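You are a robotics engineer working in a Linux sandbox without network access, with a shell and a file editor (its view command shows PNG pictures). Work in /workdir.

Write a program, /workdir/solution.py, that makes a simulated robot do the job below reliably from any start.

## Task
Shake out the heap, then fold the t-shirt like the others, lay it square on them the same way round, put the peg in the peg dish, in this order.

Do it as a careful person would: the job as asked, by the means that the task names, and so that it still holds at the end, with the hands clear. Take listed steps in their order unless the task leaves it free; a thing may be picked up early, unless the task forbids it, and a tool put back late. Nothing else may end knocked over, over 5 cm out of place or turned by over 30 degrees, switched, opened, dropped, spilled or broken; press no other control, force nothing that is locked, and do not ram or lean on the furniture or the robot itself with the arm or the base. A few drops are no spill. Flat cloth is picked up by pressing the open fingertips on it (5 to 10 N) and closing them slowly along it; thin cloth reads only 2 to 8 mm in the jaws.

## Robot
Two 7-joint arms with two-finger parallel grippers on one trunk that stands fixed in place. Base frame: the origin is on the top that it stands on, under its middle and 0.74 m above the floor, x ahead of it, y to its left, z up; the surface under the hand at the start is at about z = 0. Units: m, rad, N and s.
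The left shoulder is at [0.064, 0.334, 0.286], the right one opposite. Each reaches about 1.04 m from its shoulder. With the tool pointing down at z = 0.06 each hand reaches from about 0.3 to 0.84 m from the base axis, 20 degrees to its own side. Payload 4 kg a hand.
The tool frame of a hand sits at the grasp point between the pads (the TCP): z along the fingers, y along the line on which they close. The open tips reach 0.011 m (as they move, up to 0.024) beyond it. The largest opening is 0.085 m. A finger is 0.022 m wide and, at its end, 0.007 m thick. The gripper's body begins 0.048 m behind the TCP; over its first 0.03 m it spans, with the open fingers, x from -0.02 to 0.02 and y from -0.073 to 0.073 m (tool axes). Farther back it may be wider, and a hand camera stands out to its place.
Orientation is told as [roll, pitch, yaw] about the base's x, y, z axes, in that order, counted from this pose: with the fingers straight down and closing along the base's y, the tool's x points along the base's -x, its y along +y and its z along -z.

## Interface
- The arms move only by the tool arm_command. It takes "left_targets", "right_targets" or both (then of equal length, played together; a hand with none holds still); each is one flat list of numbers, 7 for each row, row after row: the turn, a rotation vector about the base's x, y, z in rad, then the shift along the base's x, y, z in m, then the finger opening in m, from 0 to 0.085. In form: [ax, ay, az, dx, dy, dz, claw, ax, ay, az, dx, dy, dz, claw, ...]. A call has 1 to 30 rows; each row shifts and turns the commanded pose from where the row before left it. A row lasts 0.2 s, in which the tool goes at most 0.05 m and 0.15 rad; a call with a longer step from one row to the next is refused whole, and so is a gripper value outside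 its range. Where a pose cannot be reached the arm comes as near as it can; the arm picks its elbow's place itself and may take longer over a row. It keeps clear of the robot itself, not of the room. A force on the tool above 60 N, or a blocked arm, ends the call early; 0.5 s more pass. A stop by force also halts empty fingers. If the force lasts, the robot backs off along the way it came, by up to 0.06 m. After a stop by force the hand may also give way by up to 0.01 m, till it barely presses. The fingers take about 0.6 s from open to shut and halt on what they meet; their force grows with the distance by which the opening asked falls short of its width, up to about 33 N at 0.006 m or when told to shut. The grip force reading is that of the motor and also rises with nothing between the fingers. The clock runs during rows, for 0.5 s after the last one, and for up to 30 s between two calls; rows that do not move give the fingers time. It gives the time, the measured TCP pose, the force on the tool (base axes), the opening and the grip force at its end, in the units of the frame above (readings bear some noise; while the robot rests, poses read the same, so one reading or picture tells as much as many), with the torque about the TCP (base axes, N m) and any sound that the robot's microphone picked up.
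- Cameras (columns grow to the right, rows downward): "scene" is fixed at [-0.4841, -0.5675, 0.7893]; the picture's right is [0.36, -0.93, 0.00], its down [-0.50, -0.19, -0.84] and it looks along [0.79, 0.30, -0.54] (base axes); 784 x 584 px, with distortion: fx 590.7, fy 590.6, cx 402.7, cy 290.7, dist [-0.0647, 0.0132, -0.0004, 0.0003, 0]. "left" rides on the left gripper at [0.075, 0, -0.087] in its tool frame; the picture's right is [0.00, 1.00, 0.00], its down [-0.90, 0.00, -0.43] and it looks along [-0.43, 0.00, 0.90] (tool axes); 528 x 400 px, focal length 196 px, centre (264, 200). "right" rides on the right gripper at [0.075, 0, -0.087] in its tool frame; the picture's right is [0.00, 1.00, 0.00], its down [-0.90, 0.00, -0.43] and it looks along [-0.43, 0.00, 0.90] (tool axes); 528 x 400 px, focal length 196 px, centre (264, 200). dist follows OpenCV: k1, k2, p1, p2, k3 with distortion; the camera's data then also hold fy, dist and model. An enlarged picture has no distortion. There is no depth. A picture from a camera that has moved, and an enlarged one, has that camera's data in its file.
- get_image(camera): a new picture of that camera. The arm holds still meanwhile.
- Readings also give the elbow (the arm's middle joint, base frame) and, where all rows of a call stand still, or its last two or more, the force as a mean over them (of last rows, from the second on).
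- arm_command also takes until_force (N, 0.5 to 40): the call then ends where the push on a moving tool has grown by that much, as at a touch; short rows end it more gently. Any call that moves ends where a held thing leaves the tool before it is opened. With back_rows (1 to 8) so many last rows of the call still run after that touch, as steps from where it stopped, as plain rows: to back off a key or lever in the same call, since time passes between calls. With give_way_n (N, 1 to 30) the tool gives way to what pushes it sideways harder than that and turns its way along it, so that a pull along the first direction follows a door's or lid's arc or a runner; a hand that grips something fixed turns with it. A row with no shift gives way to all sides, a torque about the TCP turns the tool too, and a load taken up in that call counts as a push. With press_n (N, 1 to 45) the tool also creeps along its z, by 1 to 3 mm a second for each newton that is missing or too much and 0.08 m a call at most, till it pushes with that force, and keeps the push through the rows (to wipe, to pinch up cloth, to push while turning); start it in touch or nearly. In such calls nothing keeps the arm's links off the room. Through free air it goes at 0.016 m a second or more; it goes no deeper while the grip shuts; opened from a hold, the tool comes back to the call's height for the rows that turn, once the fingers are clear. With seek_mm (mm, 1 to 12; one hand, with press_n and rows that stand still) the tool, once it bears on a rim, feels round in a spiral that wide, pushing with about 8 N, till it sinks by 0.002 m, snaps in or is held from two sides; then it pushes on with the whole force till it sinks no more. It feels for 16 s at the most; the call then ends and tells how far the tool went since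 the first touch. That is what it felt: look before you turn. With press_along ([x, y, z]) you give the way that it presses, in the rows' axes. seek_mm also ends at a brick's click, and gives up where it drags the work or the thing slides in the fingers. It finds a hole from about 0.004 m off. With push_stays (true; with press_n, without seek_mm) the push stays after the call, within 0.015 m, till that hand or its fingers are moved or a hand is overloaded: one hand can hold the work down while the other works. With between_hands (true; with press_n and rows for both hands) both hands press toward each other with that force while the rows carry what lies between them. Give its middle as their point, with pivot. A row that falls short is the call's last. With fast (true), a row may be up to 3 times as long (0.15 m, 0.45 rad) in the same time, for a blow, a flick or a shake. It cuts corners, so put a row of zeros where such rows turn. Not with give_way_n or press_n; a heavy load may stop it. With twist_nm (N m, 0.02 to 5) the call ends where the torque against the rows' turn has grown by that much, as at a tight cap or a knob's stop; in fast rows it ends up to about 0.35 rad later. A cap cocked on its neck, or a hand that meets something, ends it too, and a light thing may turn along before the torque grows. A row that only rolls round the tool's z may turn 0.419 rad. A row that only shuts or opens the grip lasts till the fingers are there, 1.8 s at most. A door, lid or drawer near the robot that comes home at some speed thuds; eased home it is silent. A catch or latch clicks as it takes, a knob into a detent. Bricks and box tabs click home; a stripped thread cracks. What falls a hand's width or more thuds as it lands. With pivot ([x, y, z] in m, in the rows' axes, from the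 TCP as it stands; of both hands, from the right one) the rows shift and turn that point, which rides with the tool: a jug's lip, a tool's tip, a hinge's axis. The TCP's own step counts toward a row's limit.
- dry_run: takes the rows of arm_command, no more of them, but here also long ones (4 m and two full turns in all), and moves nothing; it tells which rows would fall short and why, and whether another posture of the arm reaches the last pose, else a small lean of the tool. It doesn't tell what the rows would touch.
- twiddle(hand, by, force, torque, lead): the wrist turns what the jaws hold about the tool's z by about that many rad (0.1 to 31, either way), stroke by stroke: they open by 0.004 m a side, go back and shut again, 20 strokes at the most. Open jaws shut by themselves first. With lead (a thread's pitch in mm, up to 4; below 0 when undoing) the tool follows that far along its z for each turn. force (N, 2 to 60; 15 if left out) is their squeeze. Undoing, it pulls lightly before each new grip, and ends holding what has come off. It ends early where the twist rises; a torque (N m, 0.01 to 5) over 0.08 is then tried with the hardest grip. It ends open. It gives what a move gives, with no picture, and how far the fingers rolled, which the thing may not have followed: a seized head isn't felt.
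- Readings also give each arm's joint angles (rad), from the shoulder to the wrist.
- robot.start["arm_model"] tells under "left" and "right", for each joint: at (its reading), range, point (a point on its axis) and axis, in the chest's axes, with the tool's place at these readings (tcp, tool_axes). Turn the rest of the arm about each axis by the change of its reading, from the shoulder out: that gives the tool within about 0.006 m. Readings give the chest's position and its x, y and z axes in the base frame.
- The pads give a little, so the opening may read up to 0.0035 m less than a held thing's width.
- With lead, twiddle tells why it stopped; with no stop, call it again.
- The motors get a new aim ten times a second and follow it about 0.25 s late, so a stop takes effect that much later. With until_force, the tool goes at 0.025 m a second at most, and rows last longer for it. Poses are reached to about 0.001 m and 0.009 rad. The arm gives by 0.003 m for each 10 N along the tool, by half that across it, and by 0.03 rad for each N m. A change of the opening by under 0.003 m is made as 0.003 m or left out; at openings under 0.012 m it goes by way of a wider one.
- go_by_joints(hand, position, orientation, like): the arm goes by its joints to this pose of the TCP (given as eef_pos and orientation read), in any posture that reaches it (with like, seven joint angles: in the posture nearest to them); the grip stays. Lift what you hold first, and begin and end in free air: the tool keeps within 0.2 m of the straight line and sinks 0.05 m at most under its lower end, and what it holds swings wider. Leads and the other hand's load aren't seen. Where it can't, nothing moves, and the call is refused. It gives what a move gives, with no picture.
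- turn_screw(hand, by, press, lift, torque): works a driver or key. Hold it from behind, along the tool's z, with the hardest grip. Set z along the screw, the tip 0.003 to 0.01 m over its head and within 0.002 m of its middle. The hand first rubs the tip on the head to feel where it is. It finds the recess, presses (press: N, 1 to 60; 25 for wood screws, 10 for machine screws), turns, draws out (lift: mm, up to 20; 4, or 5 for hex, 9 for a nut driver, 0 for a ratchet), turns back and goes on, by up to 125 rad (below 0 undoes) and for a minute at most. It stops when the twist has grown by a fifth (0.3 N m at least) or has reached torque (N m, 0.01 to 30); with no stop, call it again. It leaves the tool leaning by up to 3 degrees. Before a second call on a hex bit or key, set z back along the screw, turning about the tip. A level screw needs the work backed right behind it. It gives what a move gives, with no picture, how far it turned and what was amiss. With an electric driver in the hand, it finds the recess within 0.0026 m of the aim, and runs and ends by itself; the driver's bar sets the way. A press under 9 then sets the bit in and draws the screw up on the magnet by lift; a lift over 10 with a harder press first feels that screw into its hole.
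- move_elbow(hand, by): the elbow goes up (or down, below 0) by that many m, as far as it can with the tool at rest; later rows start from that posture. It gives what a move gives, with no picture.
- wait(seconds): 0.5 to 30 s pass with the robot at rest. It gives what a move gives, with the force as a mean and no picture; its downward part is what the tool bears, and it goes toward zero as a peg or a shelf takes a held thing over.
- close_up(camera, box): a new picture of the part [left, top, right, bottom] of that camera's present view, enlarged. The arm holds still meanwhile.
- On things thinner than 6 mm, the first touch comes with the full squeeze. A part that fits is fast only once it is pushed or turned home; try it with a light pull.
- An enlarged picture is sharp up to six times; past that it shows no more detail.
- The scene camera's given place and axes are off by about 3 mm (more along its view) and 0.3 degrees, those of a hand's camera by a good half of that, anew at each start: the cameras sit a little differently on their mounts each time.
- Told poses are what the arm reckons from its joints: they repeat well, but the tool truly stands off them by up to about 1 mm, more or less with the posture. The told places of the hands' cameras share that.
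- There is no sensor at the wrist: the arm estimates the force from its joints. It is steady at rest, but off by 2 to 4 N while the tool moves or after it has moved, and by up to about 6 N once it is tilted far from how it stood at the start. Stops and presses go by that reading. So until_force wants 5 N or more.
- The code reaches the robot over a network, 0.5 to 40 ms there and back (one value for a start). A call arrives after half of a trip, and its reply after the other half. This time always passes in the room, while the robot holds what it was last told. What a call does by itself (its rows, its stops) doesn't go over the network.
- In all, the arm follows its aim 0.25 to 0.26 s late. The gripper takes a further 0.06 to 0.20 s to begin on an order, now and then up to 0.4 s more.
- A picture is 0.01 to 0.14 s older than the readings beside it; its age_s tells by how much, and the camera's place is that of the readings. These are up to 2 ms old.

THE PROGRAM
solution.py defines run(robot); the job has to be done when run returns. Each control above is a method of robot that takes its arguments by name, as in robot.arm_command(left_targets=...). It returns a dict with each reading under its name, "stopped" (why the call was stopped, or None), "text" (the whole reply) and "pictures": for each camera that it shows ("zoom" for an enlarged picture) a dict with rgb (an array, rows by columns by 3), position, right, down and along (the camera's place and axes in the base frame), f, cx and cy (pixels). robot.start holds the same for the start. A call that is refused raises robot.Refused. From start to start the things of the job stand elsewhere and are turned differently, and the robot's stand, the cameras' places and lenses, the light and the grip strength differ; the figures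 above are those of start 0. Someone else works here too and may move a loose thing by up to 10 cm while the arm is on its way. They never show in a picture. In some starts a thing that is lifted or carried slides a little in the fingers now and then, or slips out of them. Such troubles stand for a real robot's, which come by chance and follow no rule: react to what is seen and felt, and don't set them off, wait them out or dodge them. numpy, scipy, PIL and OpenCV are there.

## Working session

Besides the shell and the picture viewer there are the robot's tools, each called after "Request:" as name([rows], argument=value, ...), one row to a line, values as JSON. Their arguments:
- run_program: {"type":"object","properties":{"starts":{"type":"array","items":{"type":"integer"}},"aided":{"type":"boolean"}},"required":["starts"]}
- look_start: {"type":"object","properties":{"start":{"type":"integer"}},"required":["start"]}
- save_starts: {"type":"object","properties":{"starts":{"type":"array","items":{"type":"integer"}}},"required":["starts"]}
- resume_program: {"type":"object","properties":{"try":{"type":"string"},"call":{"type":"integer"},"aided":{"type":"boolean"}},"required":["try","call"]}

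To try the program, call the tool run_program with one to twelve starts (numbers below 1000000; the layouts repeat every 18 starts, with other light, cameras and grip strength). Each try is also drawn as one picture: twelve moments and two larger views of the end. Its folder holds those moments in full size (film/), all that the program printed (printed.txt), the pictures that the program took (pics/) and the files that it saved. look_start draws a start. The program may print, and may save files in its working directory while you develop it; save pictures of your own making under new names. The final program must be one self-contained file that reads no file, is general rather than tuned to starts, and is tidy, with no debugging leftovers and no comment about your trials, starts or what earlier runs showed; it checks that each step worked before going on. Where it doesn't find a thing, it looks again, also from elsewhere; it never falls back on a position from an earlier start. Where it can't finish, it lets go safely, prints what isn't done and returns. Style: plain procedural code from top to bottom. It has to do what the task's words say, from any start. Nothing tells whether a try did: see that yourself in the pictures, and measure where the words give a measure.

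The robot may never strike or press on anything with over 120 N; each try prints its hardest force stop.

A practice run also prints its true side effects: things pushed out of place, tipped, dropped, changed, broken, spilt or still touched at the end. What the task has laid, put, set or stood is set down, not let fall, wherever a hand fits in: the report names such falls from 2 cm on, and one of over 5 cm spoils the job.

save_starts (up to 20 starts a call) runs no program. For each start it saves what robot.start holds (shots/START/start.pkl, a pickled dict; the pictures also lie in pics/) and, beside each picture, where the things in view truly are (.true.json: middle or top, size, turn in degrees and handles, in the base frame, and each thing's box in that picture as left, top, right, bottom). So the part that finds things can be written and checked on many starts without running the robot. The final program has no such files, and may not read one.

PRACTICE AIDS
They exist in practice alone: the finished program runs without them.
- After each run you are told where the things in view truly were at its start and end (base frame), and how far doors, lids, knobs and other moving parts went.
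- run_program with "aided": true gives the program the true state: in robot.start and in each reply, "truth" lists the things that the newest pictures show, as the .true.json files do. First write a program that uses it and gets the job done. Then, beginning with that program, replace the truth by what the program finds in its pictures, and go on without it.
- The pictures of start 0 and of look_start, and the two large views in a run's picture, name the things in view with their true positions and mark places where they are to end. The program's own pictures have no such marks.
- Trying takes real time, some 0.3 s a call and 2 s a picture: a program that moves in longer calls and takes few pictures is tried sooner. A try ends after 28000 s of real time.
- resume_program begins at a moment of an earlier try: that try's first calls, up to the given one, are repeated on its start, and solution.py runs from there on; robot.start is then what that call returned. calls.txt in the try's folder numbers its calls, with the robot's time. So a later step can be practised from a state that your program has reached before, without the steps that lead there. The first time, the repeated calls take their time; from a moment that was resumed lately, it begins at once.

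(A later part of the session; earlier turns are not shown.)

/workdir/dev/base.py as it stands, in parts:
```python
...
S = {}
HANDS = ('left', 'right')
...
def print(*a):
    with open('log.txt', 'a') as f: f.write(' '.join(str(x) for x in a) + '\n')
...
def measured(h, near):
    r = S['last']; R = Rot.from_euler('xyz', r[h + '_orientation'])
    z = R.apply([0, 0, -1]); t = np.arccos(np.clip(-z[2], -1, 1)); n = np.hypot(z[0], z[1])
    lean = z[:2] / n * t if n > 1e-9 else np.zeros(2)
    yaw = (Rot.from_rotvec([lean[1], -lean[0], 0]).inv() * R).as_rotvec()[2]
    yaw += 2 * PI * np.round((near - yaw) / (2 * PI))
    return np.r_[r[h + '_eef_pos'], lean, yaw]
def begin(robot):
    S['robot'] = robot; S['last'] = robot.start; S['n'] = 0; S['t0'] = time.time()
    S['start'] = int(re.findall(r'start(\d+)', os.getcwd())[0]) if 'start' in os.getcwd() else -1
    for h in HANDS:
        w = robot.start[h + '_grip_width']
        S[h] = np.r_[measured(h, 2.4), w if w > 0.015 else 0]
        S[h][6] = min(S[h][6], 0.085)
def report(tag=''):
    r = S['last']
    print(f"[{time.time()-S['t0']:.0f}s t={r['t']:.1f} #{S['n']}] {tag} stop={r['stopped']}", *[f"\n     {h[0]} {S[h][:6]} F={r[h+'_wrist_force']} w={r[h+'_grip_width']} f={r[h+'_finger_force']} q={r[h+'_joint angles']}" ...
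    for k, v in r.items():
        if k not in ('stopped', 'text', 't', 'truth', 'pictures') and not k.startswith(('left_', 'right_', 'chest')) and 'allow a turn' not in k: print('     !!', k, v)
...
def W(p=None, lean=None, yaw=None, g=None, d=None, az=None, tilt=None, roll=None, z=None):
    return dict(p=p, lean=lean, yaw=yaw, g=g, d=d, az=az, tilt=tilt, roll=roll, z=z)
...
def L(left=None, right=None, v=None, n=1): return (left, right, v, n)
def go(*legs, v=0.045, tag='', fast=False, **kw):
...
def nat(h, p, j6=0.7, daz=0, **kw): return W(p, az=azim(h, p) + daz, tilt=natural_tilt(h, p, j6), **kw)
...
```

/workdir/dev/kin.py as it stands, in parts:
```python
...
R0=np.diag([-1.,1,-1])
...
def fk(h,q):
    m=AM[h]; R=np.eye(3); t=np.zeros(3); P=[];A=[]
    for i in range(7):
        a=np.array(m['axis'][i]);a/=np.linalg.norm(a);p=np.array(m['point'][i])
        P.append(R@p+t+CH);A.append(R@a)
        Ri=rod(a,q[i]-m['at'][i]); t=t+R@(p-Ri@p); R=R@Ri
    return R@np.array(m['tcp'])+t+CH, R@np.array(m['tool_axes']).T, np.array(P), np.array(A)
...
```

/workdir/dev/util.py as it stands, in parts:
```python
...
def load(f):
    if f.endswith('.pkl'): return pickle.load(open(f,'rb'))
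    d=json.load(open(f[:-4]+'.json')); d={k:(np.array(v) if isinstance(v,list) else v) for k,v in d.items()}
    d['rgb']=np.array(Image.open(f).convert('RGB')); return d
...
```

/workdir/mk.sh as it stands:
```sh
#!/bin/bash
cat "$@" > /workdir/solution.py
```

View /workdir/v/a.png

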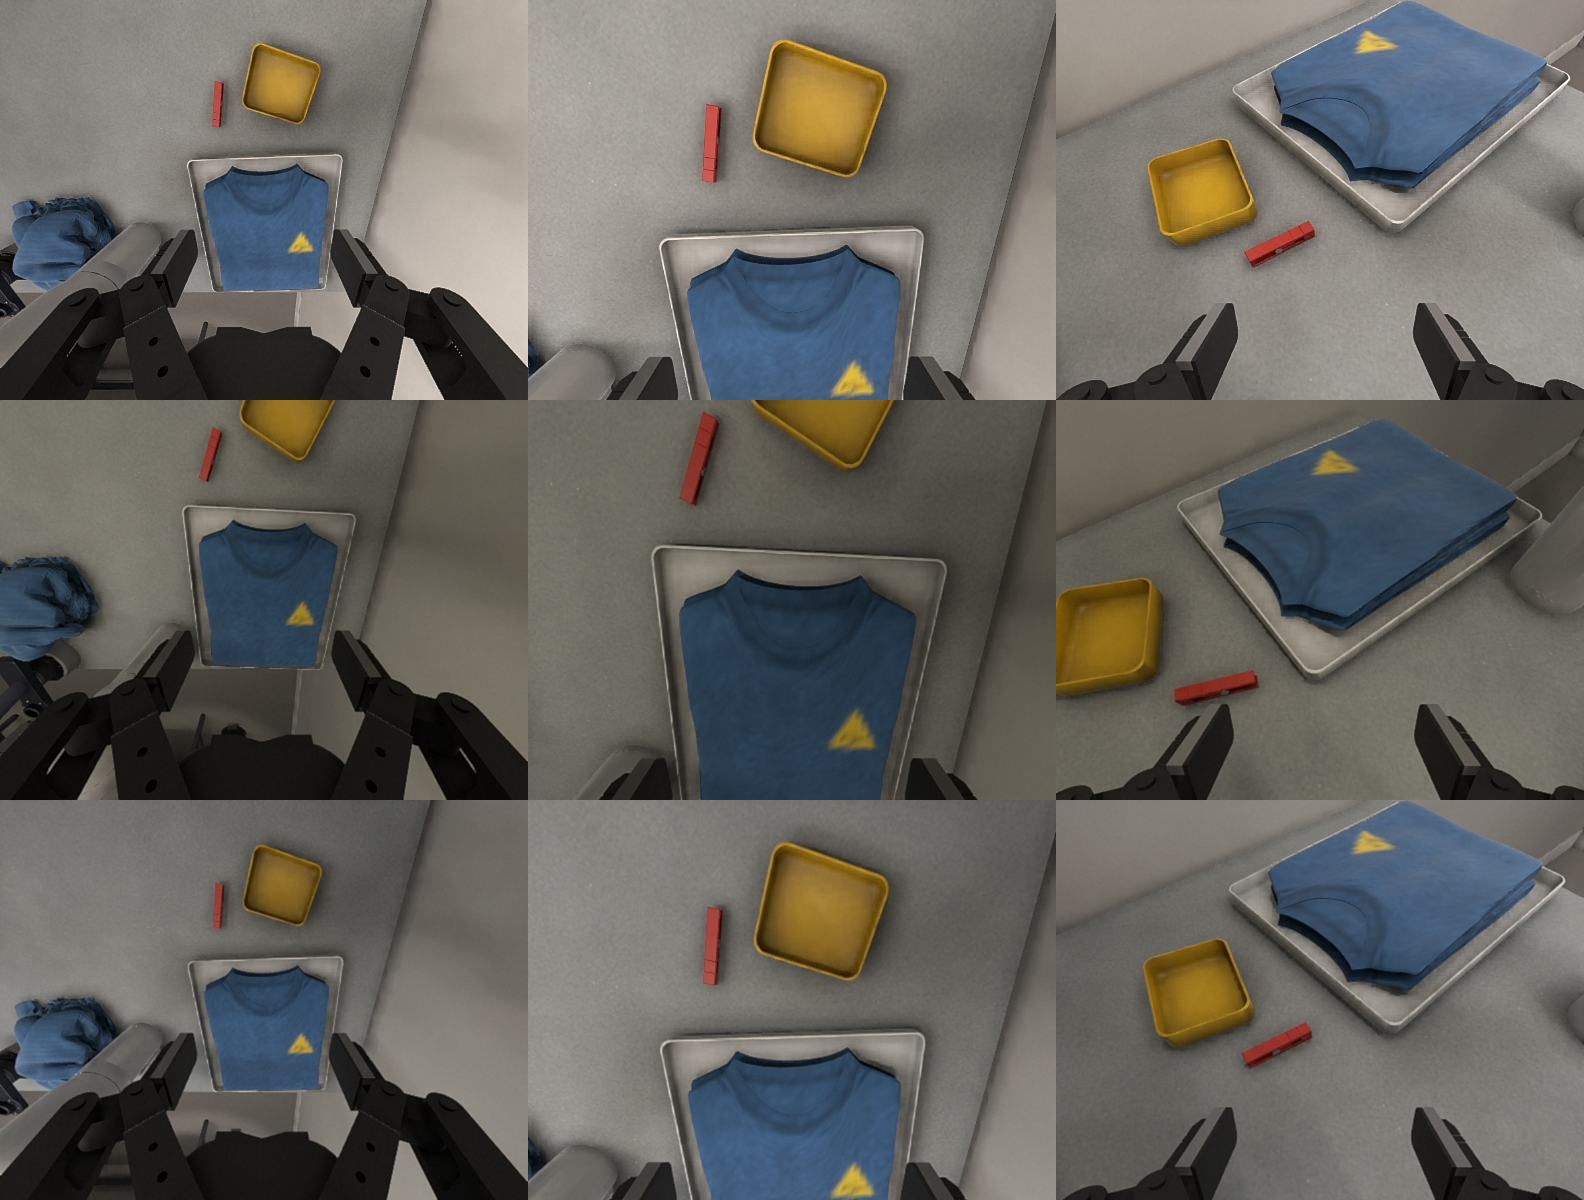

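```bash
cd /workdir; ls dev runs/005_start37; cat dev/e3.py; cat runs/005_start37/log.txt | cut -c1-330 | head -120; cat dev/kin.py
```

```text
dev:
base.py
e1.py
e2.py
e3.py
e4.py
kin.py
util.py

runs/005_start37:
calls.txt
film
film.png
log.txt
p005_hang_left.pkl
p007_pre_left.pkl
p010_level_scene.pkl
p012_hang_right.pkl
p013_hang_scene.pkl
p015_pre_right.pkl
p018_level_scene.pkl
p020_stretched_scene.pkl
p024_laid_right.pkl
p025_laid_left.pkl
p026_laid_scene.pkl
pics
printed.txt
solution.py
def air_grab(h, p, tag=''):
    p = np.array(p) + [0, 0, 0.02]
    w = nat(h, p, 0.45, g=0.085); q = resolve(S[h], w); a = axis_of(q)
    back = p - 0.12 * np.r_[a[:2] / np.linalg.norm(a[:2]), 0.1]
    go(one(h, dict(w, p=back)), v=0.1, fast=True, tag='pre' + tag)
    pic(h, 'pre')
    go(one(h, W(p + 0.005 * a), v=0.03), *shut(h), tag='grab' + tag)
def hand_over(h, z=1.05):
    s = 1 if h == 'left' else -1; o = other(h)
    d = np.linalg.norm(S[h][:3] - S[o][:3]); d = min(d * 0.8, 0.4)
    go(both(h, nat(h, [0.42, -0.1 + s * d * 0.5, 0.8]), nat(o, [0.42, -0.1 - s * d * 0.5, 0.8])), v=0.07, fast=True, tag='level')
    pic('scene', 'level')
    go(one(o, W(d=[0, 0, 0.001], g=0.085)), one(o, W(d=[0, 0, 0.001]), n=2),
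       both(h, nat(h, [0.42, -0.05, z], 1.0), nat(o, [0.25, -s * 0.25, 0.6], 0.5)), v=0.08, fast=True, tag='over')
def run(robot):
    begin(robot)
    T = truth(); c = np.array(T['centre'])
    var = S['start'] // 18
    go(L(W([0.30, 0.08, 0.42], yaw=2.3), W([0.3, -0.3, 0.3], yaw=3.6)), v=0.1, fast=True, tag='turn')
    r = np.hypot(*(c[:2] - BASE['right']))
    go(L(nat('left', [0.22, 0.18, 0.6], 0.5), W([c[0] + 0.01, c[1], 0.19], az=azim('right', c), tilt=-max(0, np.degrees((0.27 - r) / 0.31)))), v=0.1, fast=True, tag='over')
    go(L(None, W(z=0.1)), *shut('right'), tag='grab')
    go(L(None, W([0.33, -0.15, 0.45], az=30, tilt=20)), L(None, nat('right', [0.42, -0.1, 1.0], 1.0)), v=0.09, fast=True, tag='lift')
    pic('left', 'hang')
    C = np.array(S['T']['own_corners'])
    k = [np.argmin(C[:, 2]), np.argmin(C[:2, 2]), 2 + np.argmin(C[2:, 2])][var]
    air_grab('left', C[k])
    hand_over('left')
    pic('right', 'hang'); pic('scene', 'hang')
    C = np.array(S['T']['own_corners'])
    k2 = [np.argmin(C[:, 2]), k ^ 1, k ^ 1][var]
    print('corners', k, k2)
    air_grab('right', C[k2])
    d = np.linalg.norm(S['left'][:3] - S['right'][:3])
    print('dist', d)
    go(L(nat('left', [0.25, -0.1 + d * 0.45, 0.8], 1.0, daz=-20), nat('right', [0.25, -0.1 - d * 0.45, 0.8], 1.0, daz=20)), v=0.07, fast=True, tag='level')
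    pic('scene', 'level')
    go(L(W(d=[0, 0.08, 0]), W(d=[0, -0.08, 0])), until_force=6, tag='stretch')
    pic('scene', 'stretched')
    yl, yr = S['left'][1], S['right'][1]
    low = 0.8 - min(p[2] for p in S['T']['own_corners'])
    go(L(nat('left', [0.22, yl, low - 0.03], 1.2), nat('right', [0.22, yr, low - 0.03], 1.2)), L(W([0.26, yl, 0.25], az=0, tilt=20), W([0.26, yr, 0.25], az=0, tilt=0)),
       L(W([0.6, yl, 0.04], az=0, tilt=50), W([0.6, yr, 0.04], az=0, tilt=50)), tag='lay')
    go(L(W(d=[0, 0, 0.001], g=0.05), W(d=[0, 0, 0.001], g=0.05)), L(W(d=[0, 0, 0.001]), W(d=[0, 0, 0.001]), n=2), L(W(d=[-0.1, 0, 0.1]), W(d=[-0.1, 0, 0.1])), tag='open')
    go(L(W([0.25, 0.1, 0.25], az=-40, tilt=0, g=0.085), W([0.4, -0.2, 0.4], az=0, tilt=10, g=0.085)), L(W([0.2, 0.2, 0.5], az=-40, tilt=30), W([0.4, -0.1, 0.55], az=0, tilt=20)), v=0.1, fast=True, tag='view')
    pic('right', 'laid'); pic('left', 'laid'); pic('scene', 'laid')
     T {'centre': [0.169, -0.035, 0.041], 'top_z': 0.132, 'own_corners': [[0.074, -0.047, 0.009], [0.177, -0.013, 0.001], [0.082, -0.142, 0.008], [0.095, 0.029, 0.001]], 'lies_open': 0.12, 'neck': [0.274, -0.069, 0.004]}
[5s t=3.4 #1] turn stop=None 
     l [0.299 0.08  0.419 0.002 0.002 2.307] F=[2.3, 1.3, -1.3] w=0.0852 f=0.1 q=[1.122, 0.072, 0.353, 1.428, -0.023, 1.648, 0.063] 
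     r [ 0.299 -0.299  0.3   -0.    -0.006  3.605] F=[-0.4, -1.4, -1.7] w=0.0852 f=0.1 q=[0.129, -0.14, 0.002, 2.011, 0.005, 1.272, 0.333]
[9s t=6.1 #2] over stop=None 
     l [ 0.22   0.179  0.6    1.119 -1.051  2.378] F=[-1.4, 5.7, 1.0] w=0.0852 f=0.0 q=[1.021, -1.082, -0.091, 2.225, 0.593, 0.569, -0.602] 
     r [ 0.18  -0.036  0.19  -0.005 -0.     4.351] F=[-0.3, -1.3, -2.2] w=0.0852 f=0.0 q=[0.689, 0.229, -0.571, 2.065, 0.15, 0.89, -0.134]
[128s t=11.2 #3] grab stop=None 
     r [ 0.179 -0.036  0.102 -0.003  0.003  4.353] F=[-1.3, -1.3, -1.0] w=0.0053 f=45.3 q=[0.812, 0.415, -0.469, 2.206, 0.33, 0.583, -0.312]
[265s t=14.1 #4] lift stop=None 
     r [ 0.42  -0.1    1.     1.369  0.891  3.719] F=[0.8, 2.2, -0.2] w=0.0053 f=44.7 q=[0.374, -0.077, -0.112, 0.579, -0.108, 1.005, 0.045]
[267s #5] pic left hang
     T {'centre': [0.472, -0.067, 0.853], 'top_z': 1.034, 'own_corners': [[0.441, -0.052, 0.73], [0.475, -0.135, 0.684], [0.512, -0.109, 0.686], [0.443, 0.001, 0.681]], 'lies_open': 0.09, 'neck': [0.577, -0.078, 0.768]}
[306s t=15.4 #6] pre stop=None 
     l [ 0.352  0.08   0.689  1.031 -0.893  2.429] F=[-2.9, 5.5, 0.4] w=0.0852 f=0.0 q=[1.14, -0.552, 0.12, 1.768, 0.583, 0.632, -0.496]
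[308s #7] pic left pre
     T {'centre': [0.464, -0.077, 0.851], 'top_z': 1.034, 'own_corners': [[0.431, -0.075, 0.729], [0.456, -0.153, 0.685], [0.49, -0.131, 0.686], [0.428, -0.027, 0.677]], 'lies_open': 0.09, 'neck': [0.564, -0.095, 0.762]}
[404s t=20.3 #8] grab stop=None 
     l [ 0.447 -0.002  0.701  1.033 -0.889  2.432] F=[-2.4, 5.0, -0.2] w=0.0024 f=44.7 q=[1.25, -0.272, 0.349, 1.593, 0.485, 0.476, -0.389]
[432s t=21.9 #9] level stop=None 
     l [ 0.42   0.027  0.8    1.059 -0.902  2.436] F=[-2.2, 4.8, 1.1] w=0.0024 f=44.9 q=[1.325, -0.286, 0.332, 1.286, 0.457, 0.77, -0.3] 
     r [ 0.42  -0.226  0.8    1.416  0.399  3.414] F=[0.1, 0.9, 0.2] w=0.0053 f=44.8 q=[0.232, -0.485, -0.012, 1.475, -0.051, 0.682, 0.035]
[434s #10] pic scene level
     T {'centre': [0.461, -0.177, 0.683], 'top_z': 0.835, 'own_corners': [[0.448, -0.201, 0.523], [0.453, -0.29, 0.478], [0.501, -0.276, 0.479], [0.43, 0.018, 0.779]], 'lies_open': 0.11, 'neck': [0.489, -0.119, 0.568]}
[518s t=25.5 #11] over stop=None 
     l [ 0.42  -0.05   1.05   1.254 -1.32   2.332] F=[-4.0, 5.4, -0.2] w=0.0024 f=44.8 q=[1.15, 0.159, 0.66, 0.38, -0.387, 0.813, 0.094] 
     r [ 0.251 -0.249  0.6    1.415  0.593  3.539] F=[0.7, 1.2, -0.1] w=0.0852 f=0.0 q=[0.374, -1.131, 0.014, 2.218, -0.059, 0.52, 0.065]
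[520s #12] pic right hang
     T {'centre': [0.427, -0.121, 0.717], 'top_z': 1.081, 'own_corners': [[0.321, -0.128, 0.571], [0.425, -0.245, 0.368], [0.377, -0.161, 0.459], [0.435, -0.066, 1.037]], 'lies_open': 0.13, 'neck': [0.454, -0.018, 0.77]}
[522s #13] pic scene hang
     T {'centre': [0.426, -0.121, 0.717], 'top_z': 1.081, 'own_corners': [[0.322, -0.129, 0.571], [0.423, -0.244, 0.368], [0.377, -0.16, 0.459], [0.435, -0.066, 1.037]], 'lies_open': 0.12, 'neck': [0.454, -0.019, 0.77]}
corners 3 2
[537s t=26.6 #14] pre stop=None 
     r [ 0.27  -0.216  0.467  0.954  0.515  3.635] F=[0.2, 0.1, 1.7] w=0.0852 f=0.0 q=[0.443, -0.937, 0.012, 2.262, -0.07, 0.738, 0.086]
[538s #15] pic right pre
     T {'centre': [0.441, -0.075, 0.713], 'top_z': 1.081, 'own_corners': [[0.377, -0.025, 0.563], [0.407, -0.11, 0.349], [0.416, -0.047, 0.449], [0.435, -0.066, 1.036]], 'lies_open': 0.09, 'neck': [0.514, -0.044, 0.778]}
[626s t=34.4 #16] grab stop=None 
     r [ 0.382 -0.159  0.479  0.955  0.513  3.636] F=[1.0, 1.5, -0.3] w=0.0029 f=16.9 q=[0.45, -0.557, -0.005, 2.19, -0.086, 0.426, 0.094]
dist 0.5827196495743043
[653s t=36.4 #17] level stop=None 
     l [ 0.25   0.163  0.8    0.673 -1.225  2.07 ] F=[-1.1, 4.3, 0.6] w=0.0024 f=44.8 q=[1.299, -0.703, 0.229, 1.356, 0.087, 1.07, 0.098] 
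     r [ 0.249 -0.362  0.799  1.475  0.276  3.326] F=[1.3, 1.7, -0.6] w=0.0029 f=16.6 q=[0.312, -0.845, 0.162, 1.456, 0.03, 1.021, 0.105]
[655s #18] pic scene level
     T {'centre': [0.273, -0.121, 0.634], 'top_z': 0.829, 'own_corners': [[0.251, -0.267, 0.505], [0.281, -0.412, 0.703], [0.307, -0.238, 0.335], [0.257, 0.15, 0.779]], 'lies_open': 0.19, 'neck': [0.243, 0.089, 0.51]}
[694s t=40.2 #19] stretch stop=None 
     l [ 0.25   0.242  0.8    0.671 -1.227  2.068] F=[-1.0, 1.4, 0.7] w=0.0024 f=44.1 q=[1.328, -0.796, 0.291, 1.269, 0.091, 1.237, 0.169] 
     r [ 0.25  -0.441  0.799  1.477  0.269  3.324] F=[0.5, 4.3, -1.4] w=0.0029 f=16.7 q=[0.449, -0.871, 0.333, 1.386, 0.073, 1.084, 0.216]
[696s #20] pic scene stretched
     T {'centre': [0.275, -0.125, 0.676], 'top_z': 0.828, 'own_corners': [[0.252, -0.24, 0.554], [0.294, -0.48, 0.698], [0.312, -0.239, 0.367], [0.257, 0.23, 0.779]], 'lies_open': 0.15, 'neck': [0.27, 0.094, 0.527]}
[831s t=49.2 #21] lay stop=stopped in row 27 (left hand): the arm was blocked (forearm on something outside); the commanded pose is now the measured one 
     l [ 0.555  0.235  0.071  0.803 -0.023  3.122] F=[-1.8, -4.7, 0.9] w=0.0024 f=44.5 q=[-0.098, 0.827, -0.564, 2.377, 2.55, 0.958, -2.662] 
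     r [ 0.559 -0.44   0.066  0.759  0.005  3.141] F=[2.4, 2.5, -1.1] w=0.0029 f=16.7 q=[-1.035, 1.033, -0.977, 2.306, -0.522, -0.726, 1.211]
     !! the left forearm leant on something, up to 43 N 
     !! stops so far 1
     !! stopped in row 27 (left hand) the arm was blocked (forearm on something outside); the commanded pose is now the measured one
[871s t=52.4 #22] open stop=stopped in row 7 (left hand): the arm was blocked (upper arm on something outside); the commanded pose is now the measured one 
     l [ 0.485  0.236  0.163  0.824 -0.012  3.112] F=[-3.0, 3.0, 0.6] w=0.0499 f=0.0 q=[-0.456, 1.0, -1.496, 2.529, 2.021, 1.492, -2.175] 
     r [ 0.482 -0.441  0.145  0.754 -0.001  3.14 ] F=[0.6, -0.9, -0.6] w=0.0496 f=0.0 q=[-1.29, 0.728, -1.154, 2.477, -0.635, -0.543, 1.194]
     !! left hand out of reach, approached as far as the arm can row 7 (row 7: joint 4 at its end (1 is at the shoulder); short by 0.036 m and 0.0 rad)
     !! the left upper arm leant on something, up to 69 N 
     !! hardest press of base, trunk or arm so far 69 N
     !! stops so far 2
     !! stopped in row 7 (left hand) the arm was blocked (upper arm on something outside); the commanded pose is now the measured one
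[878s t=59.9 #23] view stop=None 
     l [ 0.2    0.2    0.498  0.395 -0.338  2.445] F=[-0.8, 2.4, -0.6] w=0.0848 f=0.1 q=[-0.721, 0.686, -2.937, 1.731, 0.712, 1.967, -1.241] 
     r [ 0.4   -0.1    0.55   0.342  0.001  3.14 ] F=[0.0, -1.2, -0.3] w=0.0852 f=0.2 q=[0.281, 0.15, -0.635, 0.991, 0.363, 1.791, -0.78]
     !! the left upper arm leant on something, up to 11 N 
     !! hardest press of base, trunk or arm so far 69 N
     !! stops so far 2
[879s #24] pic right laid
     T {'centre': [0.503, -0.123, 0.007], 'top_z': 0.044, 'own_corners': [[0.378, -0.238, 0.007], [0.57, -0.51, 0.012], [0.288, -0.244, 0.001], [0.591, 0.232, 0.026]], 'lies_open': 0.6, 'neck': [0.355, 0.099, 0.002]}
[881s #25] pic left laid
     T {'centre': [0.503, -0.123, 0.007], 'top_z': 0.044, 'own_corners': [[0.378, -0.238, 0.007], [0.57, -0.51, 0.012], [0.288, -0.244, 0.001], [0.591, 0.232, 0.026]], 'lies_open': 0.6, 'neck': [0.355, 0.099, 0.002]}
[882s #26] pic scene laid
     T {'centre': [0.503, -0.123, 0.007], 'top_z': 0.044, 'own_corners': [[0.378, -0.238, 0.007], [0.57, -0.51, 0.012], [0.288, -0.244, 0.001], [0.591, 0.232, 0.026]], 'lies_open': 0.6, 'neck': [0.355, 0.099, 0.002]}
import pickle, numpy as np
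from scipy.spatial.transform import Rotation as Rot
np.set_printoptions(precision=3, suppress=True, linewidth=200)
st=pickle.load(open('/workdir/shots/0/start.pkl','rb')); AM=st['arm_model']; CH=np.array([0,0,0.286])
R0=np.diag([-1.,1,-1])
def rod(a,t):
    K=np.array([[0,-a[2],a[1]],[a[2],0,-a[0]],[-a[1],a[0],0]]); return np.eye(3)+np.sin(t)*K+(1-np.cos(t))*K@K
def fk(h,q):
    m=AM[h]; R=np.eye(3); t=np.zeros(3); P=[];A=[]
    for i in range(7):
        a=np.array(m['axis'][i]);a/=np.linalg.norm(a);p=np.array(m['point'][i])
        P.append(R@p+t+CH);A.append(R@a)
        Ri=rod(a,q[i]-m['at'][i]); t=t+R@(p-Ri@p); R=R@Ri
    return R@np.array(m['tcp'])+t+CH, R@np.array(m['tool_axes']).T, np.array(P), np.array(A)
def ik(h,p,T,q0,it=100):
    q=np.array(q0,float); lo,hi=np.array(AM[h]['range']).T
    for k in range(it):
        t,R,P,A=fk(h,q); e=np.r_[p-t,0.3*Rot.from_matrix(T@R.T).as_rotvec()]
        if np.linalg.norm(e)<5e-4: break
        J=np.r_[np.cross(A,t-P).T,0.3*A.T]
        free=np.ones(7)
        for _ in range(3):
            Jf=J*free; dq=Jf.T@np.linalg.solve(Jf@Jf.T+1e-4*np.eye(6),e)
            bad=((q<=lo+1e-6)&(dq<0))|((q>=hi-1e-6)&(dq>0))
            if not bad.any(): break
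            free[bad]=0
        q=np.clip(q+dq*min(1,0.3/np.abs(dq).max()),lo,hi)
    return q,np.linalg.norm(e)
if __name__=='__main__':
    for h in AM:
        print(fk(h,np.zeros(7)))
    print(fk('right',[-1.326, -0.358, -1.066, 1.157, -0.377, 2.053, -3.061]))
```

View /workdir/runs/005_start37/film.png

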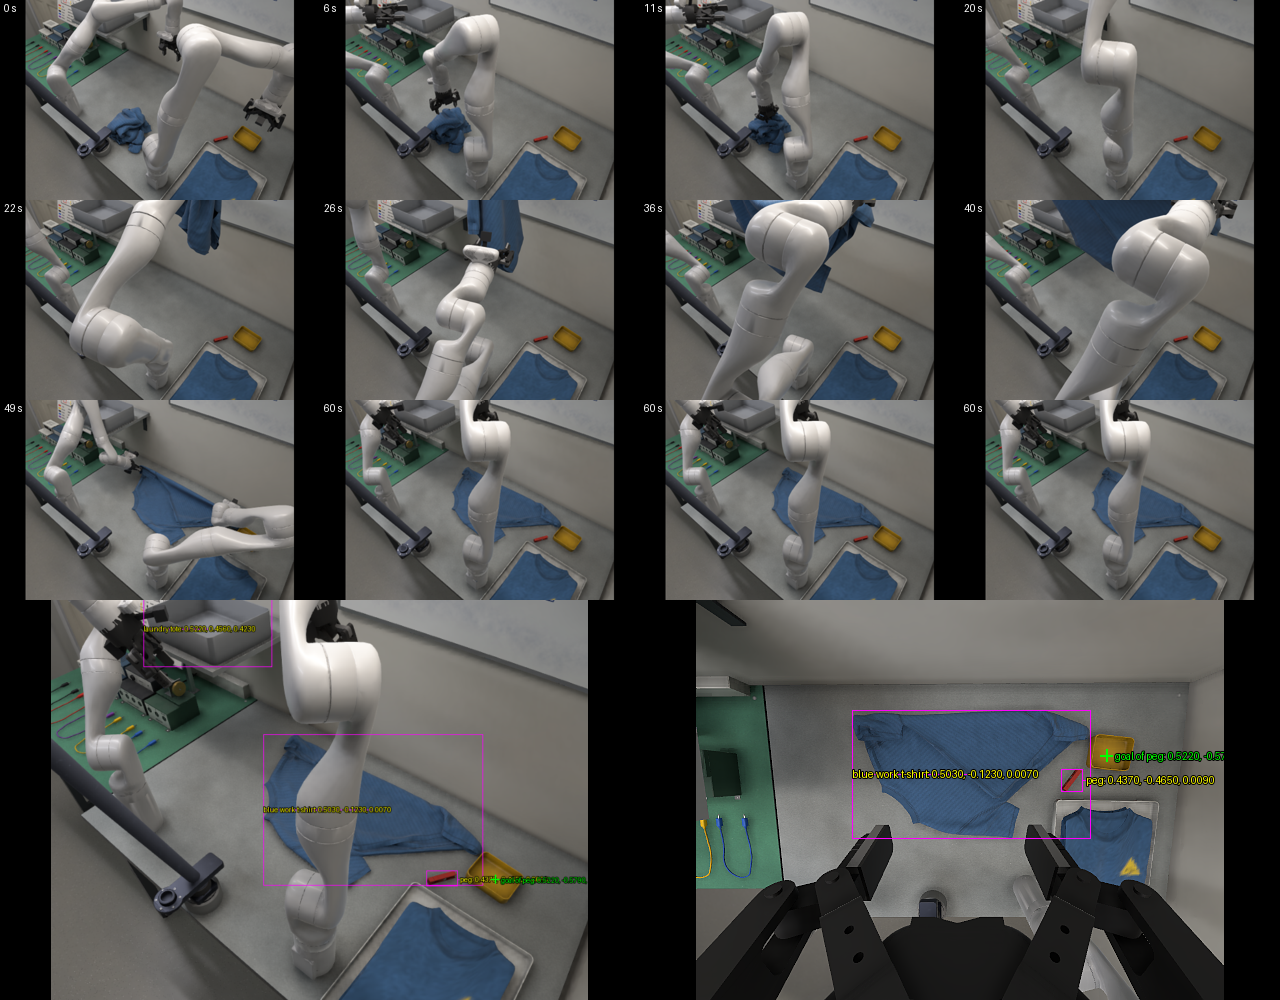

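```bash
cd /workdir; cat > /tmp/a.py <<'E'
import sys; sys.path.insert(0,'dev')
from kin import *
for h in AM:
    print(h, np.array(AM[h]['range']).T)
    t,R,P,A=fk(h,np.zeros(7)); print(t); print(R); print(np.c_[P,A])
E
python /tmp/a.py; head -c 1500 runs/006_start12/calls.txt; cat runs/006_start12/log.txt | cut -c1-260 | head -60
```

```text
left [[-3.054 -2.199 -3.054  0.035 -3.054 -2.042 -3.054]
 [ 3.054  2.199  3.054  2.531  3.054  2.042  3.054]]
[0.06  0.329 1.331]
[[-1.  0. -0.]
 [-0. -1. -0.]
 [-0. -0.  1.]]
[[ 0.06   0.33   0.158  0.     0.    -1.   ]
 [ 0.06   0.335  0.286 -0.     1.     0.   ]
 [ 0.06   0.342  0.496 -0.    -0.     1.   ]
 [ 0.06   0.335  0.707 -0.     1.     0.   ]
 [ 0.06   0.329  0.915 -0.    -0.     1.   ]
 [ 0.06   0.329  1.021 -0.     1.     0.   ]
 [ 0.06   0.329  1.189 -0.    -0.     1.   ]]
right [[-3.054 -2.199 -3.054  0.035 -3.054 -2.042 -3.054]
 [ 3.054  2.199  3.054  2.531  3.054  2.042  3.054]]
[ 0.06  -0.329  1.331]
[[-1. -0. -0.]
 [ 0. -1. -0.]
 [-0. -0.  1.]]
[[ 0.06  -0.33   0.158  0.     0.     1.   ]
 [ 0.06  -0.335  0.286  0.     1.     0.   ]
 [ 0.06  -0.342  0.496 -0.     0.    -1.   ]
 [ 0.06  -0.335  0.707  0.     1.     0.   ]
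 [ 0.06  -0.329  0.915  0.     0.    -1.   ]
 [ 0.06  -0.329  1.021  0.     1.     0.   ]
 [ 0.06  -0.329  1.189  0.     0.    -1.   ]]
1 3.0 s arm_command
2 4.8 s arm_command
3 7.7 s arm_command
4 10.4 s arm_command
5 11.9 s arm_command
6 13.0 s arm_command
7 14.1 s arm_command
8 14.1 s get_image
9 16.8 s arm_command
10 18.9 s arm_command
11 18.9 s get_image
12 22.3 s arm_command
13 24.1 s arm_command
14 27.2 s arm_command
15 29.8 s arm_command
16 29.8 s dry_run
17 33.0 s arm_command
18 37.3 s arm_command
19 37.3 s get_image
20 37.3 s close_up
21 41.4 s arm_command
22 41.5 s close_up
[6s t=3.0 #1] turn stop=None 
     l [ 0.349 -0.001  0.45   0.003 -0.001  2.302] F=[-1.0, -1.0, 0.7] w=0.0852 f=0.0 q=[1.23, 0.342, 0.637, 1.03, -0.208, 1.822, 0.164] 
     r [ 0.4   -0.4    0.4    0.002 -0.002  3.   ] F=[0.5, -1.2, 0.2] w=0.0852 f=0.1 q=[-1.216, 0.278, -1.337, 1.454, 0.272, 1.62, -0.237]
[10s t=4.8 #2] a stop=None 
     l [ 0.401 -0.1    0.301  0.21  -0.572  1.919] F=[-2.0, -2.2, 1.1] w=0.0852 f=0.0 q=[1.107, 0.253, 0.443, 1.796, -0.665, 0.67, 0.956] 
     r [ 0.4   -0.35   0.3    0.     0.     3.138] F=[0.1, -1.2, 0.8] w=0.0852 f=0.0 q=[-1.08, 0.328, -1.319, 1.752, 0.33, 1.318, -0.314]
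[15s t=7.7 #3] b stop=None 
     l [ 0.381 -0.534  0.45   0.19  -1.119  1.743] F=[-3.4, -2.4, 0.0] w=0.0852 f=0.1 q=[1.222, 0.93, 0.37, 0.522, -0.834, 0.682, 0.588] 
     r [ 0.381 -0.785  0.451  0.147 -0.088  2.623] F=[0.2, 0.0, 0.1] w=0.0852 f=0.0 q=[-1.325, 0.67, -1.045, 0.665, 0.607, 1.84, 0.166]
[19s t=10.4 #4] x0.25 stop=None 
     l [ 0.25  -0.535  0.419  0.002 -1.398  1.573] F=[-3.2, -3.3, -0.6] w=0.0852 f=0.1 q=[0.84, 0.988, -0.997, 1.126, -0.785, -0.147, 1.55] 
     r [ 0.25  -0.785  0.419  0.005  0.001  2.093] F=[-0.7, -1.2, -0.2] w=0.0852 f=0.1 q=[-1.581, 0.586, -0.939, 0.887, 0.476, 1.847, -0.178]
[22s t=11.9 #5] x0.15 stop=None 
     l [ 0.15  -0.535  0.42  -0.473 -1.306  1.219] F=[-2.6, -2.1, -0.5] w=0.0852 f=0.0 q=[0.908, 0.984, -0.883, 1.023, -0.775, 0.274, 1.538] 
     r [ 0.15  -0.785  0.42   0.     0.     2.094] F=[1.2, -0.4, 0.4] w=0.0852 f=0.1 q=[-1.859, 0.518, -0.977, 1.005, 0.436, 1.806, 0.007]
[23s t=13.0 #6] x0.1 stop=None 
     l [ 0.1   -0.534  0.42  -0.699 -1.215  1.051] F=[-1.0, -2.6, -0.7] w=0.0852 f=0.0 q=[0.958, 1.028, -0.869, 0.92, -0.726, 0.471, 1.515] 
     r [ 0.1   -0.785  0.419 -0.001  0.002  2.094] F=[0.6, -0.8, 0.6] w=0.0852 f=0.1 q=[-1.983, 0.497, -0.972, 1.035, 0.415, 1.791, 0.12]
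[27s t=14.1 #7] x0.05 stop=None 
     l [ 0.053 -0.535  0.42  -0.879 -1.081  0.886] F=[-1.7, -2.4, -0.8] w=0.0852 f=0.2 q=[1.047, 1.077, -0.822, 0.75, -0.663, 0.688, 1.452] 
     r [ 0.05  -0.785  0.421 -0.001  0.002  2.094] F=[-0.1, -0.7, 0.3] w=0.0852 f=0.2 q=[-2.101, 0.499, -0.993, 1.037, 0.424, 1.796, 0.222]
     !! left hand out of reach, approached as far as the arm can row 3 (row 3: the arm would meet the other arm; short by 0.004 m and 0.017 rad)
[29s #8] pic scene back
[33s t=16.8 #9] fw stop=None 
     l [ 0.3   -0.535  0.42  -0.003 -1.229  1.573] F=[-1.7, -2.3, 0.9] w=0.0852 f=0.1 q=[1.031, 0.862, -0.372, 0.876, -0.555, 0.33, 0.892] 
     r [ 0.301 -0.785  0.42   0.154 -0.09   2.623] F=[-0.3, -0.1, 0.1] w=0.0852 f=0.1 q=[-1.656, 0.562, -1.087, 1.005, 0.464, 1.644, 0.251]
[38s t=18.9 #10] down stop=None 
     l [ 0.251 -0.536  0.101  0.088 -0.959  1.656] F=[-3.0, -3.0, 0.7] w=0.0852 f=0.0 q=[1.182, 1.159, -0.283, 1.059, -0.541, -0.003, 0.864] 
     r [ 0.249 -0.785  0.1    0.152 -0.087  2.613] F=[0.2, -0.7, 0.3] w=0.0852 f=0.1 q=[-1.806, 0.806, -0.908, 1.768, 0.749, 0.787, 0.063]
[40s #11] pic scene down
[45s t=22.3 #12] up stop=None 
     l [ 0.449 -0.534  0.449  0.219 -1.281  1.738] F=[-3.9, -2.4, 0.0] w=0.0852 f=0.0 q=[0.977, 0.99, -0.225, 0.553, -0.576, 0.435, 0.803] 
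     r [ 0.449 -0.785  0.45   0.154 -0.085  2.623] F=[0.3, -0.5, -0.7] w=0.0852 f=0.0 q=[-1.052, 0.77, -0.878, 0.37, 0.632, 1.932, 0.187]
[49s t=24.1 #13] swing3 stop=None 
     l [ 0.1   -0.535  0.45  -0.691 -1.215  1.055] F=[-1.6, -2.9, -0.2] w=0.0852 f=0.0 q=[0.997, 0.976, -0.785, 0.864, -0.738, 0.524, 1.435] 
     r [ 0.099 -0.784  0.45   0.085 -0.152  2.094] F=[-0.4, 0.0, 0.0] w=0.0852 f=0.1 q=[-2.157, 0.379, -1.026, 1.115, 0.298, 1.639, 0.194]
[54s t=27.2 #14] up stop=None 
     l [ 0.45  -0.535  0.45   0.218 -1.291  1.739] F=[-2.4, -3.3, 1.4] w=0.0852 f=0.2 q=[0.97, 0.995, -0.251, 0.55, -0.564, 0.424, 0.806] 
     r [ 0.45  -0.786  0.452  0.154 -0.089  2.617] F=[-0.9, 0.3, 0.3] w=0.0852 f=0.0 q=[-1.044, 0.775, -0.881, 0.353, 0.646, 1.939, 0.183]
[58s t=29.8 #15] swing4 stop=None 
     l [ 0.102 -0.535  0.45  -0.697 -1.21   1.055] F=[-1.9, -1.9, -1.0] w=0.0852 f=0.0 q=[0.993, 0.984, -0.791, 0.85, -0.721, 0.539, 1.417] 
     r [ 0.103 -0.785  0.448  0.084 -0.149  2.096] F=[0.1, -0.8, 0.7] w=0.0852 f=0.1 q=[-2.142, 0.382, -1.021, 1.115, 0.304, 1.637, 0.185]
left hand would fall short: row 1 (row 1: the arm would meet the other arm; short by 0.161 m and 0.0 rad; no clear posture reaches the last pose from here)
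[63s t=33.0 #16] up stop=None 
     l [ 0.447 -0.535  0.45   0.22  -1.286  1.737] F=[-1.9, -3.1, 1.4] w=0.0852 f=0.0 q=[0.976, 0.99, -0.25, 0.557, -0.545, 0.421, 0.791] 
     r [ 0.451 -0.785  0.45   0.148 -0.086  2.613] F=[-0.3, -0.2, 0.5] w=0.0852 f=0.0 q=[-1.031, 0.78, -0.873, 0.339, 0.648, 1.951, 0.185]
[69s t=37.3 #17] view stop=None 
     l [ 0.252  0.101  0.5    0.232 -0.27   2.267] F=[-1.6, -1.4, -0.1] w=0.0852 f=0.1 q=[1.002, -0.264, 0.077, 1.517, 0.042, 1.531, -0.042] 
     r [ 0.298 -0.654  0.35   0.005 -0.002  3.143] F=[0.8, -0.5, 0.6] w=0.0852 f=0.1 q=[-1.714, 0.415, -1.162, 1.452, 0.379, 1.515, 0.565]
[72s #18] pic right pile
[73s #19] pic right pilezoom
[81s t=41.4 #20] side stop=None 
     r [ 0.42  -0.435  0.15  -0.554 -0.676  0.871] F=[1.2, -1.5, -2.0] w=0.0852 f=0.0 q=[0.162, 0.801, 0.019, 1.59, 0.532, 1.485, -2.669]
[82s #21] pic right pileside
```

```bash
cd /workdir; cat >> dev/kin.py <<'E'
def chain(h,q):
    t,R,P,A=fk(h,q); return np.array([P[0]*[1,1,0],P[1],P[3],P[5],t-0.13*R[:,2],t])
def segd(a,b,c,d):
    s=np.linspace(0,1,25)[:,None]; X=a+(b-a)*s; e=d-c; u=np.clip((X-c)@e/(e@e),0,1)[:,None]; return np.linalg.norm(X-c-u*e,axis=1).min()
SH={'left':np.array([0.06,0.33,0.286]),'right':np.array([0.06,-0.33,0.286])}
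def elbow(h,w,psi):
    v=w-SH[h]; d=np.linalg.norm(v); v=v/d; a=(d*d+0.4208**2-0.3143**2)/(2*d); r=np.sqrt(max(0.4208**2-a*a,1e-6))
    side=np.cross([0,0,1],v); side/=np.linalg.norm(side); up=np.cross(v,side)
    return SH[h]+a*v+r*(np.cos(psi)*up+np.sin(psi)*side)
def swivel(h,q):
    c=chain(h,q); v=c[3]-SH[h]; v/=np.linalg.norm(v); side=np.cross([0,0,1],v); side/=np.linalg.norm(side); up=np.cross(v,side); e=c[2]-SH[h]
    return np.arctan2(e@side,e@up)
def aik(h,p,T,psi):
    w=p-0.3095*T[:,2]; e=elbow(h,w,psi); u=(e-SH[h])/np.linalg.norm(e-SH[h]); f=(w-e)/np.linalg.norm(w-e); n=np.cross(u,f); n/=np.linalg.norm(n)
    F=np.c_[np.cross(n,u),n,u]; a=Rot.from_matrix(F).as_euler('ZYZ')
    if abs(a[2])>np.pi/2: a=np.array([a[0]-np.pi*np.sign(a[0]),-a[1],a[2]-np.pi*np.sign(a[2])])
    q4=np.arccos(u@f); b=Rot.from_matrix((F@Rot.from_euler('y',q4).as_matrix()).T@T@np.diag([-1,-1,1.])).as_euler('ZYZ')
    s=1 if h=='left' else -1
    return np.array([-s*a[0],a[1],s*a[2],q4,s*b[0],b[1],s*b[2]])
E
cat > /tmp/a.py <<'E'
import sys; sys.path.insert(0,'dev')
from kin import *
ql=[1.047,1.077,-0.822,0.75,-0.663,0.688,1.452]; qr=[-2.101,0.499,-0.993,1.037,0.424,1.796,0.222]
a=chain('left',ql);b=chain('right',qr);print(a);print(b)
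print(np.array([[segd(a[i],a[i+1],b[j],b[j+1]) for j in range(5)] for i in range(5)]))
for h,q in(('left',ql),('right',qr)):
    t,R,_,_=fk(h,q); print(swivel(h,q), aik(h,t,R,swivel(h,q)))
from util import *
# pole
p=load('runs/005_start37/p024_laid_right.pkl'); Image.fromarray(cv2.resize(p['rgb'],None,fx=2,fy=2)).save('v/a.png')
E
python /tmp/a.py; grep -rn "meet" runs/006*/log.txt | cut -c1-200; grep -B3 "meet" runs/006_start6/log.txt | cut -c1-250
```

```text
[[ 0.06   0.33   0.   ]
 [ 0.065  0.333  0.286]
 [ 0.251  0.015  0.49 ]
 [ 0.246 -0.299  0.474]
 [ 0.134 -0.436  0.443]
 [ 0.053 -0.535  0.42 ]]
[[ 0.06  -0.33   0.   ]
 [ 0.055 -0.327  0.286]
 [-0.046 -0.495  0.658]
 [ 0.05  -0.786  0.73 ]
 [ 0.05  -0.785  0.551]
 [ 0.05  -0.785  0.421]]
[[0.66  0.66  0.915 1.149 1.126]
 [0.443 0.443 0.614 0.827 0.825]
 [0.269 0.246 0.397 0.53  0.524]
 [0.207 0.127 0.287 0.375 0.359]
 [0.207 0.119 0.261 0.282 0.25 ]]
0.7659215235875183 [ 1.028  1.066 -0.865  0.768 -0.615  0.677  1.424]
-0.6032514336740091 [-2.142  0.487 -1.053  1.06   0.431  1.805  0.202]
runs/006_start12/log.txt:22:     !! left hand out of reach, approached as far as the arm can row 3 (row 3: the arm would meet the other arm; short by 0.004 m and 0.017 rad)
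runs/006_start12/log.txt:43:left hand would fall short: row 1 (row 1: the arm would meet the other arm; short by 0.161 m and 0.0 rad; no clear posture reaches the last pose from here)
runs/006_start30/log.txt:46:left hand would fall short: row 1 (row 1: the arm would meet the other arm; short by 0.161 m and 0.0 rad; no clear posture reaches the last pose from here)
runs/006_start6/log.txt:19:     !! left hand out of reach, approached as far as the arm can row 3 (row 3: the arm would meet the other arm; short by 0.005 m and 0.017 rad)
runs/006_start6/log.txt:34:     !! left hand out of reach, approached as far as the arm can row 4 (row 4: the arm would meet the other arm; short by 0.026 m and 0.052 rad)
runs/006_start6/log.txt:41:     !! left hand out of reach, approached as far as the arm can row 5 (row 5: the arm would meet the other arm; short by 0.025 m and 0.052 rad)
runs/006_start6/log.txt:42:left hand would fall short: row 1 (row 1: the arm would meet the other arm; short by 0.198 m and 0.0 rad; no clear posture reaches the last pose from here)
[25s t=13.6 #6] x0.1 stop=None 
     l [ 0.104 -0.45   0.421 -0.88  -1.087  0.888] F=[0.5, 1.5, 0.6] w=0.0851 f=0.0 q=[0.922, 0.846, -0.518, 1.129, -1.22, 0.826, 1.836] 
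     r [ 0.101 -0.7    0.42  -0.002 -0.001  2.093] F=[0.0, -1.8, 0.7] w=0.0851 f=0.0 q=[-1.977, 0.187, -0.651, 1.326, 0.115, 1.663, 0.297]
     !! left hand out of reach, approached as far as the arm can row 3 (row 3: the arm would meet the other arm; short by 0.005 m and 0.017 rad)
--
[49s t=24.5 #12] swing3 stop=None 
     l [ 0.125 -0.45   0.45  -0.626 -1.226  1.102] F=[-1.3, 0.5, -1.8] w=0.0851 f=0.0 q=[0.883, 0.728, -0.593, 1.267, -1.297, 0.559, 1.838] 
     r [ 0.099 -0.7    0.451  0.094 -0.154  2.091] F=[1.4, -0.8, -0.8] w=0.0851 f=0.1 q=[-1.976, 0.047, -0.457, 1.374, -0.065, 1.567, 0.466]
     !! left hand out of reach, approached as far as the arm can row 4 (row 4: the arm would meet the other arm; short by 0.026 m and 0.052 rad)
--
[58s t=29.7 #14] swing4 stop=None 
     l [ 0.127 -0.45   0.451 -0.626 -1.216  1.101] F=[0.0, -0.9, -0.4] w=0.0851 f=0.0 q=[0.895, 0.721, -0.564, 1.257, -1.285, 0.578, 1.808] 
     r [ 0.102 -0.7    0.449  0.089 -0.157  2.096] F=[-0.8, -1.6, 0.9] w=0.0851 f=0.1 q=[-1.958, 0.044, -0.454, 1.381, -0.059, 1.56, 0.457]
     !! left hand out of reach, approached as far as the arm can row 5 (row 5: the arm would meet the other arm; short by 0.025 m and 0.052 rad)
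left hand would fall short: row 1 (row 1: the arm would meet the other arm; short by 0.198 m and 0.0 rad; no clear posture reaches the last pose from here)
```

```bash
cd /workdir; cat > /tmp/a.py <<'E'
import sys; sys.path.insert(0,'dev')
from kin import *
def T(lean,yaw): return (Rot.from_rotvec([lean[1],-lean[0],0])*Rot.from_rotvec([0,0,yaw])).as_matrix()@R0
print(aik('left',np.array([0.42,0.0,0.2]),T([0,0],2.4),-0.7).round(3).tolist())
print(aik('right',np.array([0.42,-0.45,0.2]),T([0,0],3.0),0.6).round(3).tolist())
E
python /tmp/a.py
cat > dev/e5.py <<'E'
def run(robot):
    begin(robot); LOG = []
    def mv(l, r, **kw):
        a = {h: S[h].copy() for h in HANDS}; qa = {h: S['last'][h + '_joint angles'] for h in HANDS}
        go(L(l, r), **kw)
        LOG.append((a, qa, {h: S[h].copy() for h in HANDS}, {h: S['last'][h + '_joint angles'] for h in HANDS}, S['last']['t']))
        pickle.dump(LOG, open('log.pkl', 'wb'))
    for h, p, yaw, like in (('left', [0.42, 0, 0.2], 2.4, QL), ('right', [0.42, -0.45, 0.2], 3.0, QR)):
        S['last'] = robot.go_by_joints(hand=h, position=p, orientation=[0, 0, yaw], like=like)
        S[h][:6] = measured(h, yaw); report('joints'); print(S['last']['text'][:300])
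    mv(W(d=[0, 0, 0.001]), W(d=[0, 0, 0.001]), v=0.0001)
    for k in range(3):
        mv(W(d=[-0.12, 0, 0.05]), W(d=[-0.12, 0, 0.05]))
        mv(W(d=[0.12, 0, -0.05]), W(d=[0.12, 0, -0.05]))
    for h, by in (('left', -0.1), ('right', -0.1)):
        S['last'] = robot.move_elbow(hand=h, by=by); report('elbow')
    for k in range(2):
        mv(W(z=0.45), W(z=0.45))
        mv(nat('left', [0.4, 0, 0.8]), nat('right', [0.4, -0.45, 0.8]), v=0.1, fast=True)
        mv(nat('left', [0.2, 0.05, 0.7]), nat('right', [0.2, -0.45, 0.7]), v=0.1, fast=True)
        mv(W([0.3, 0.05, 0.35], lean=[0, 0]), W([0.3, -0.45, 0.35], lean=[0, 0]))
        mv(W([0.5, 0.0, 0.1], lean=[0, 0]), W([0.5, -0.45, 0.1], lean=[0, 0]))
        mv(W(yaw=1.6), W(yaw=1.6))
        mv(W(yaw=3.0), W(yaw=4.5))
        mv(W(yaw=2.4), W(yaw=3.0))
E
(python /tmp/a.py | sed '1s/^/QL=/;2s/^/QR=/') > /tmp/q.py; ./mk.sh dev/base.py /tmp/q.py dev/e5.py
```

```text
[1.341, 0.732, 1.069, 1.523, -0.658, 1.282, 0.554]
[0.511, 0.545, 1.22, 1.886, -0.571, 1.122, 0.786]
```

Request:
run_program(starts=[6])

```text
start 6: the program ran to its end; ended at 84 s after 27 calls; force stops 0; side effects: none; picture: runs/007_start6/film.png
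truly, at the start (base frame, m): blue work t-shirt middle [0.181, -0.065, 0.041], its own corners (two of the hem, then the upper outer ends) [[0.276, -0.053, 0.009], [0.173, -0.087, 0.001], [0.268, 0.042, 0.008], [0.256, -0.129, 0.001]], the middle of its top edge [0.076, -0.031, 0.004], 12% lying open; peg middle [0.458, -0.476, 0.009], turned 65.0 degrees; peg dish top [0.519, -0.608, 0.004], turned -118.0 degrees; peg dish middle [0.519, -0.608, 0.015], turned -118.0 degrees; folded work t-shirt middle [0.167, -0.575, 0.033], turned -92.0 degrees; folded work t-shirt middle [0.182, -0.576, 0.013], turned -94.0 degrees; shirt tray middle [0.173, -0.574, 0.013], turned -93.0 degrees
truly, at the end (base frame, m): blue work t-shirt middle [0.181, -0.065, 0.041], its own corners (two of the hem, then the upper outer ends) [[0.276, -0.053, 0.009], [0.173, -0.087, 0.001], [0.268, 0.042, 0.008], [0.256, -0.129, 0.001]], the middle of its top edge [0.076, -0.031, 0.004], 12% lying open; peg middle [0.458, -0.476, 0.009], turned 65.0 degrees; peg dish top [0.519, -0.608, 0.004], turned -118.0 degrees; peg dish middle [0.519, -0.608, 0.015], turned -118.0 degrees; shirt tray middle [0.173, -0.574, 0.013], turned -93.0 degrees; folded work t-shirt middle [0.182, -0.576, 0.013], turned -94.0 degrees; folded work t-shirt middle [0.167, -0.575, 0.033], turned -92.0 degrees
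```

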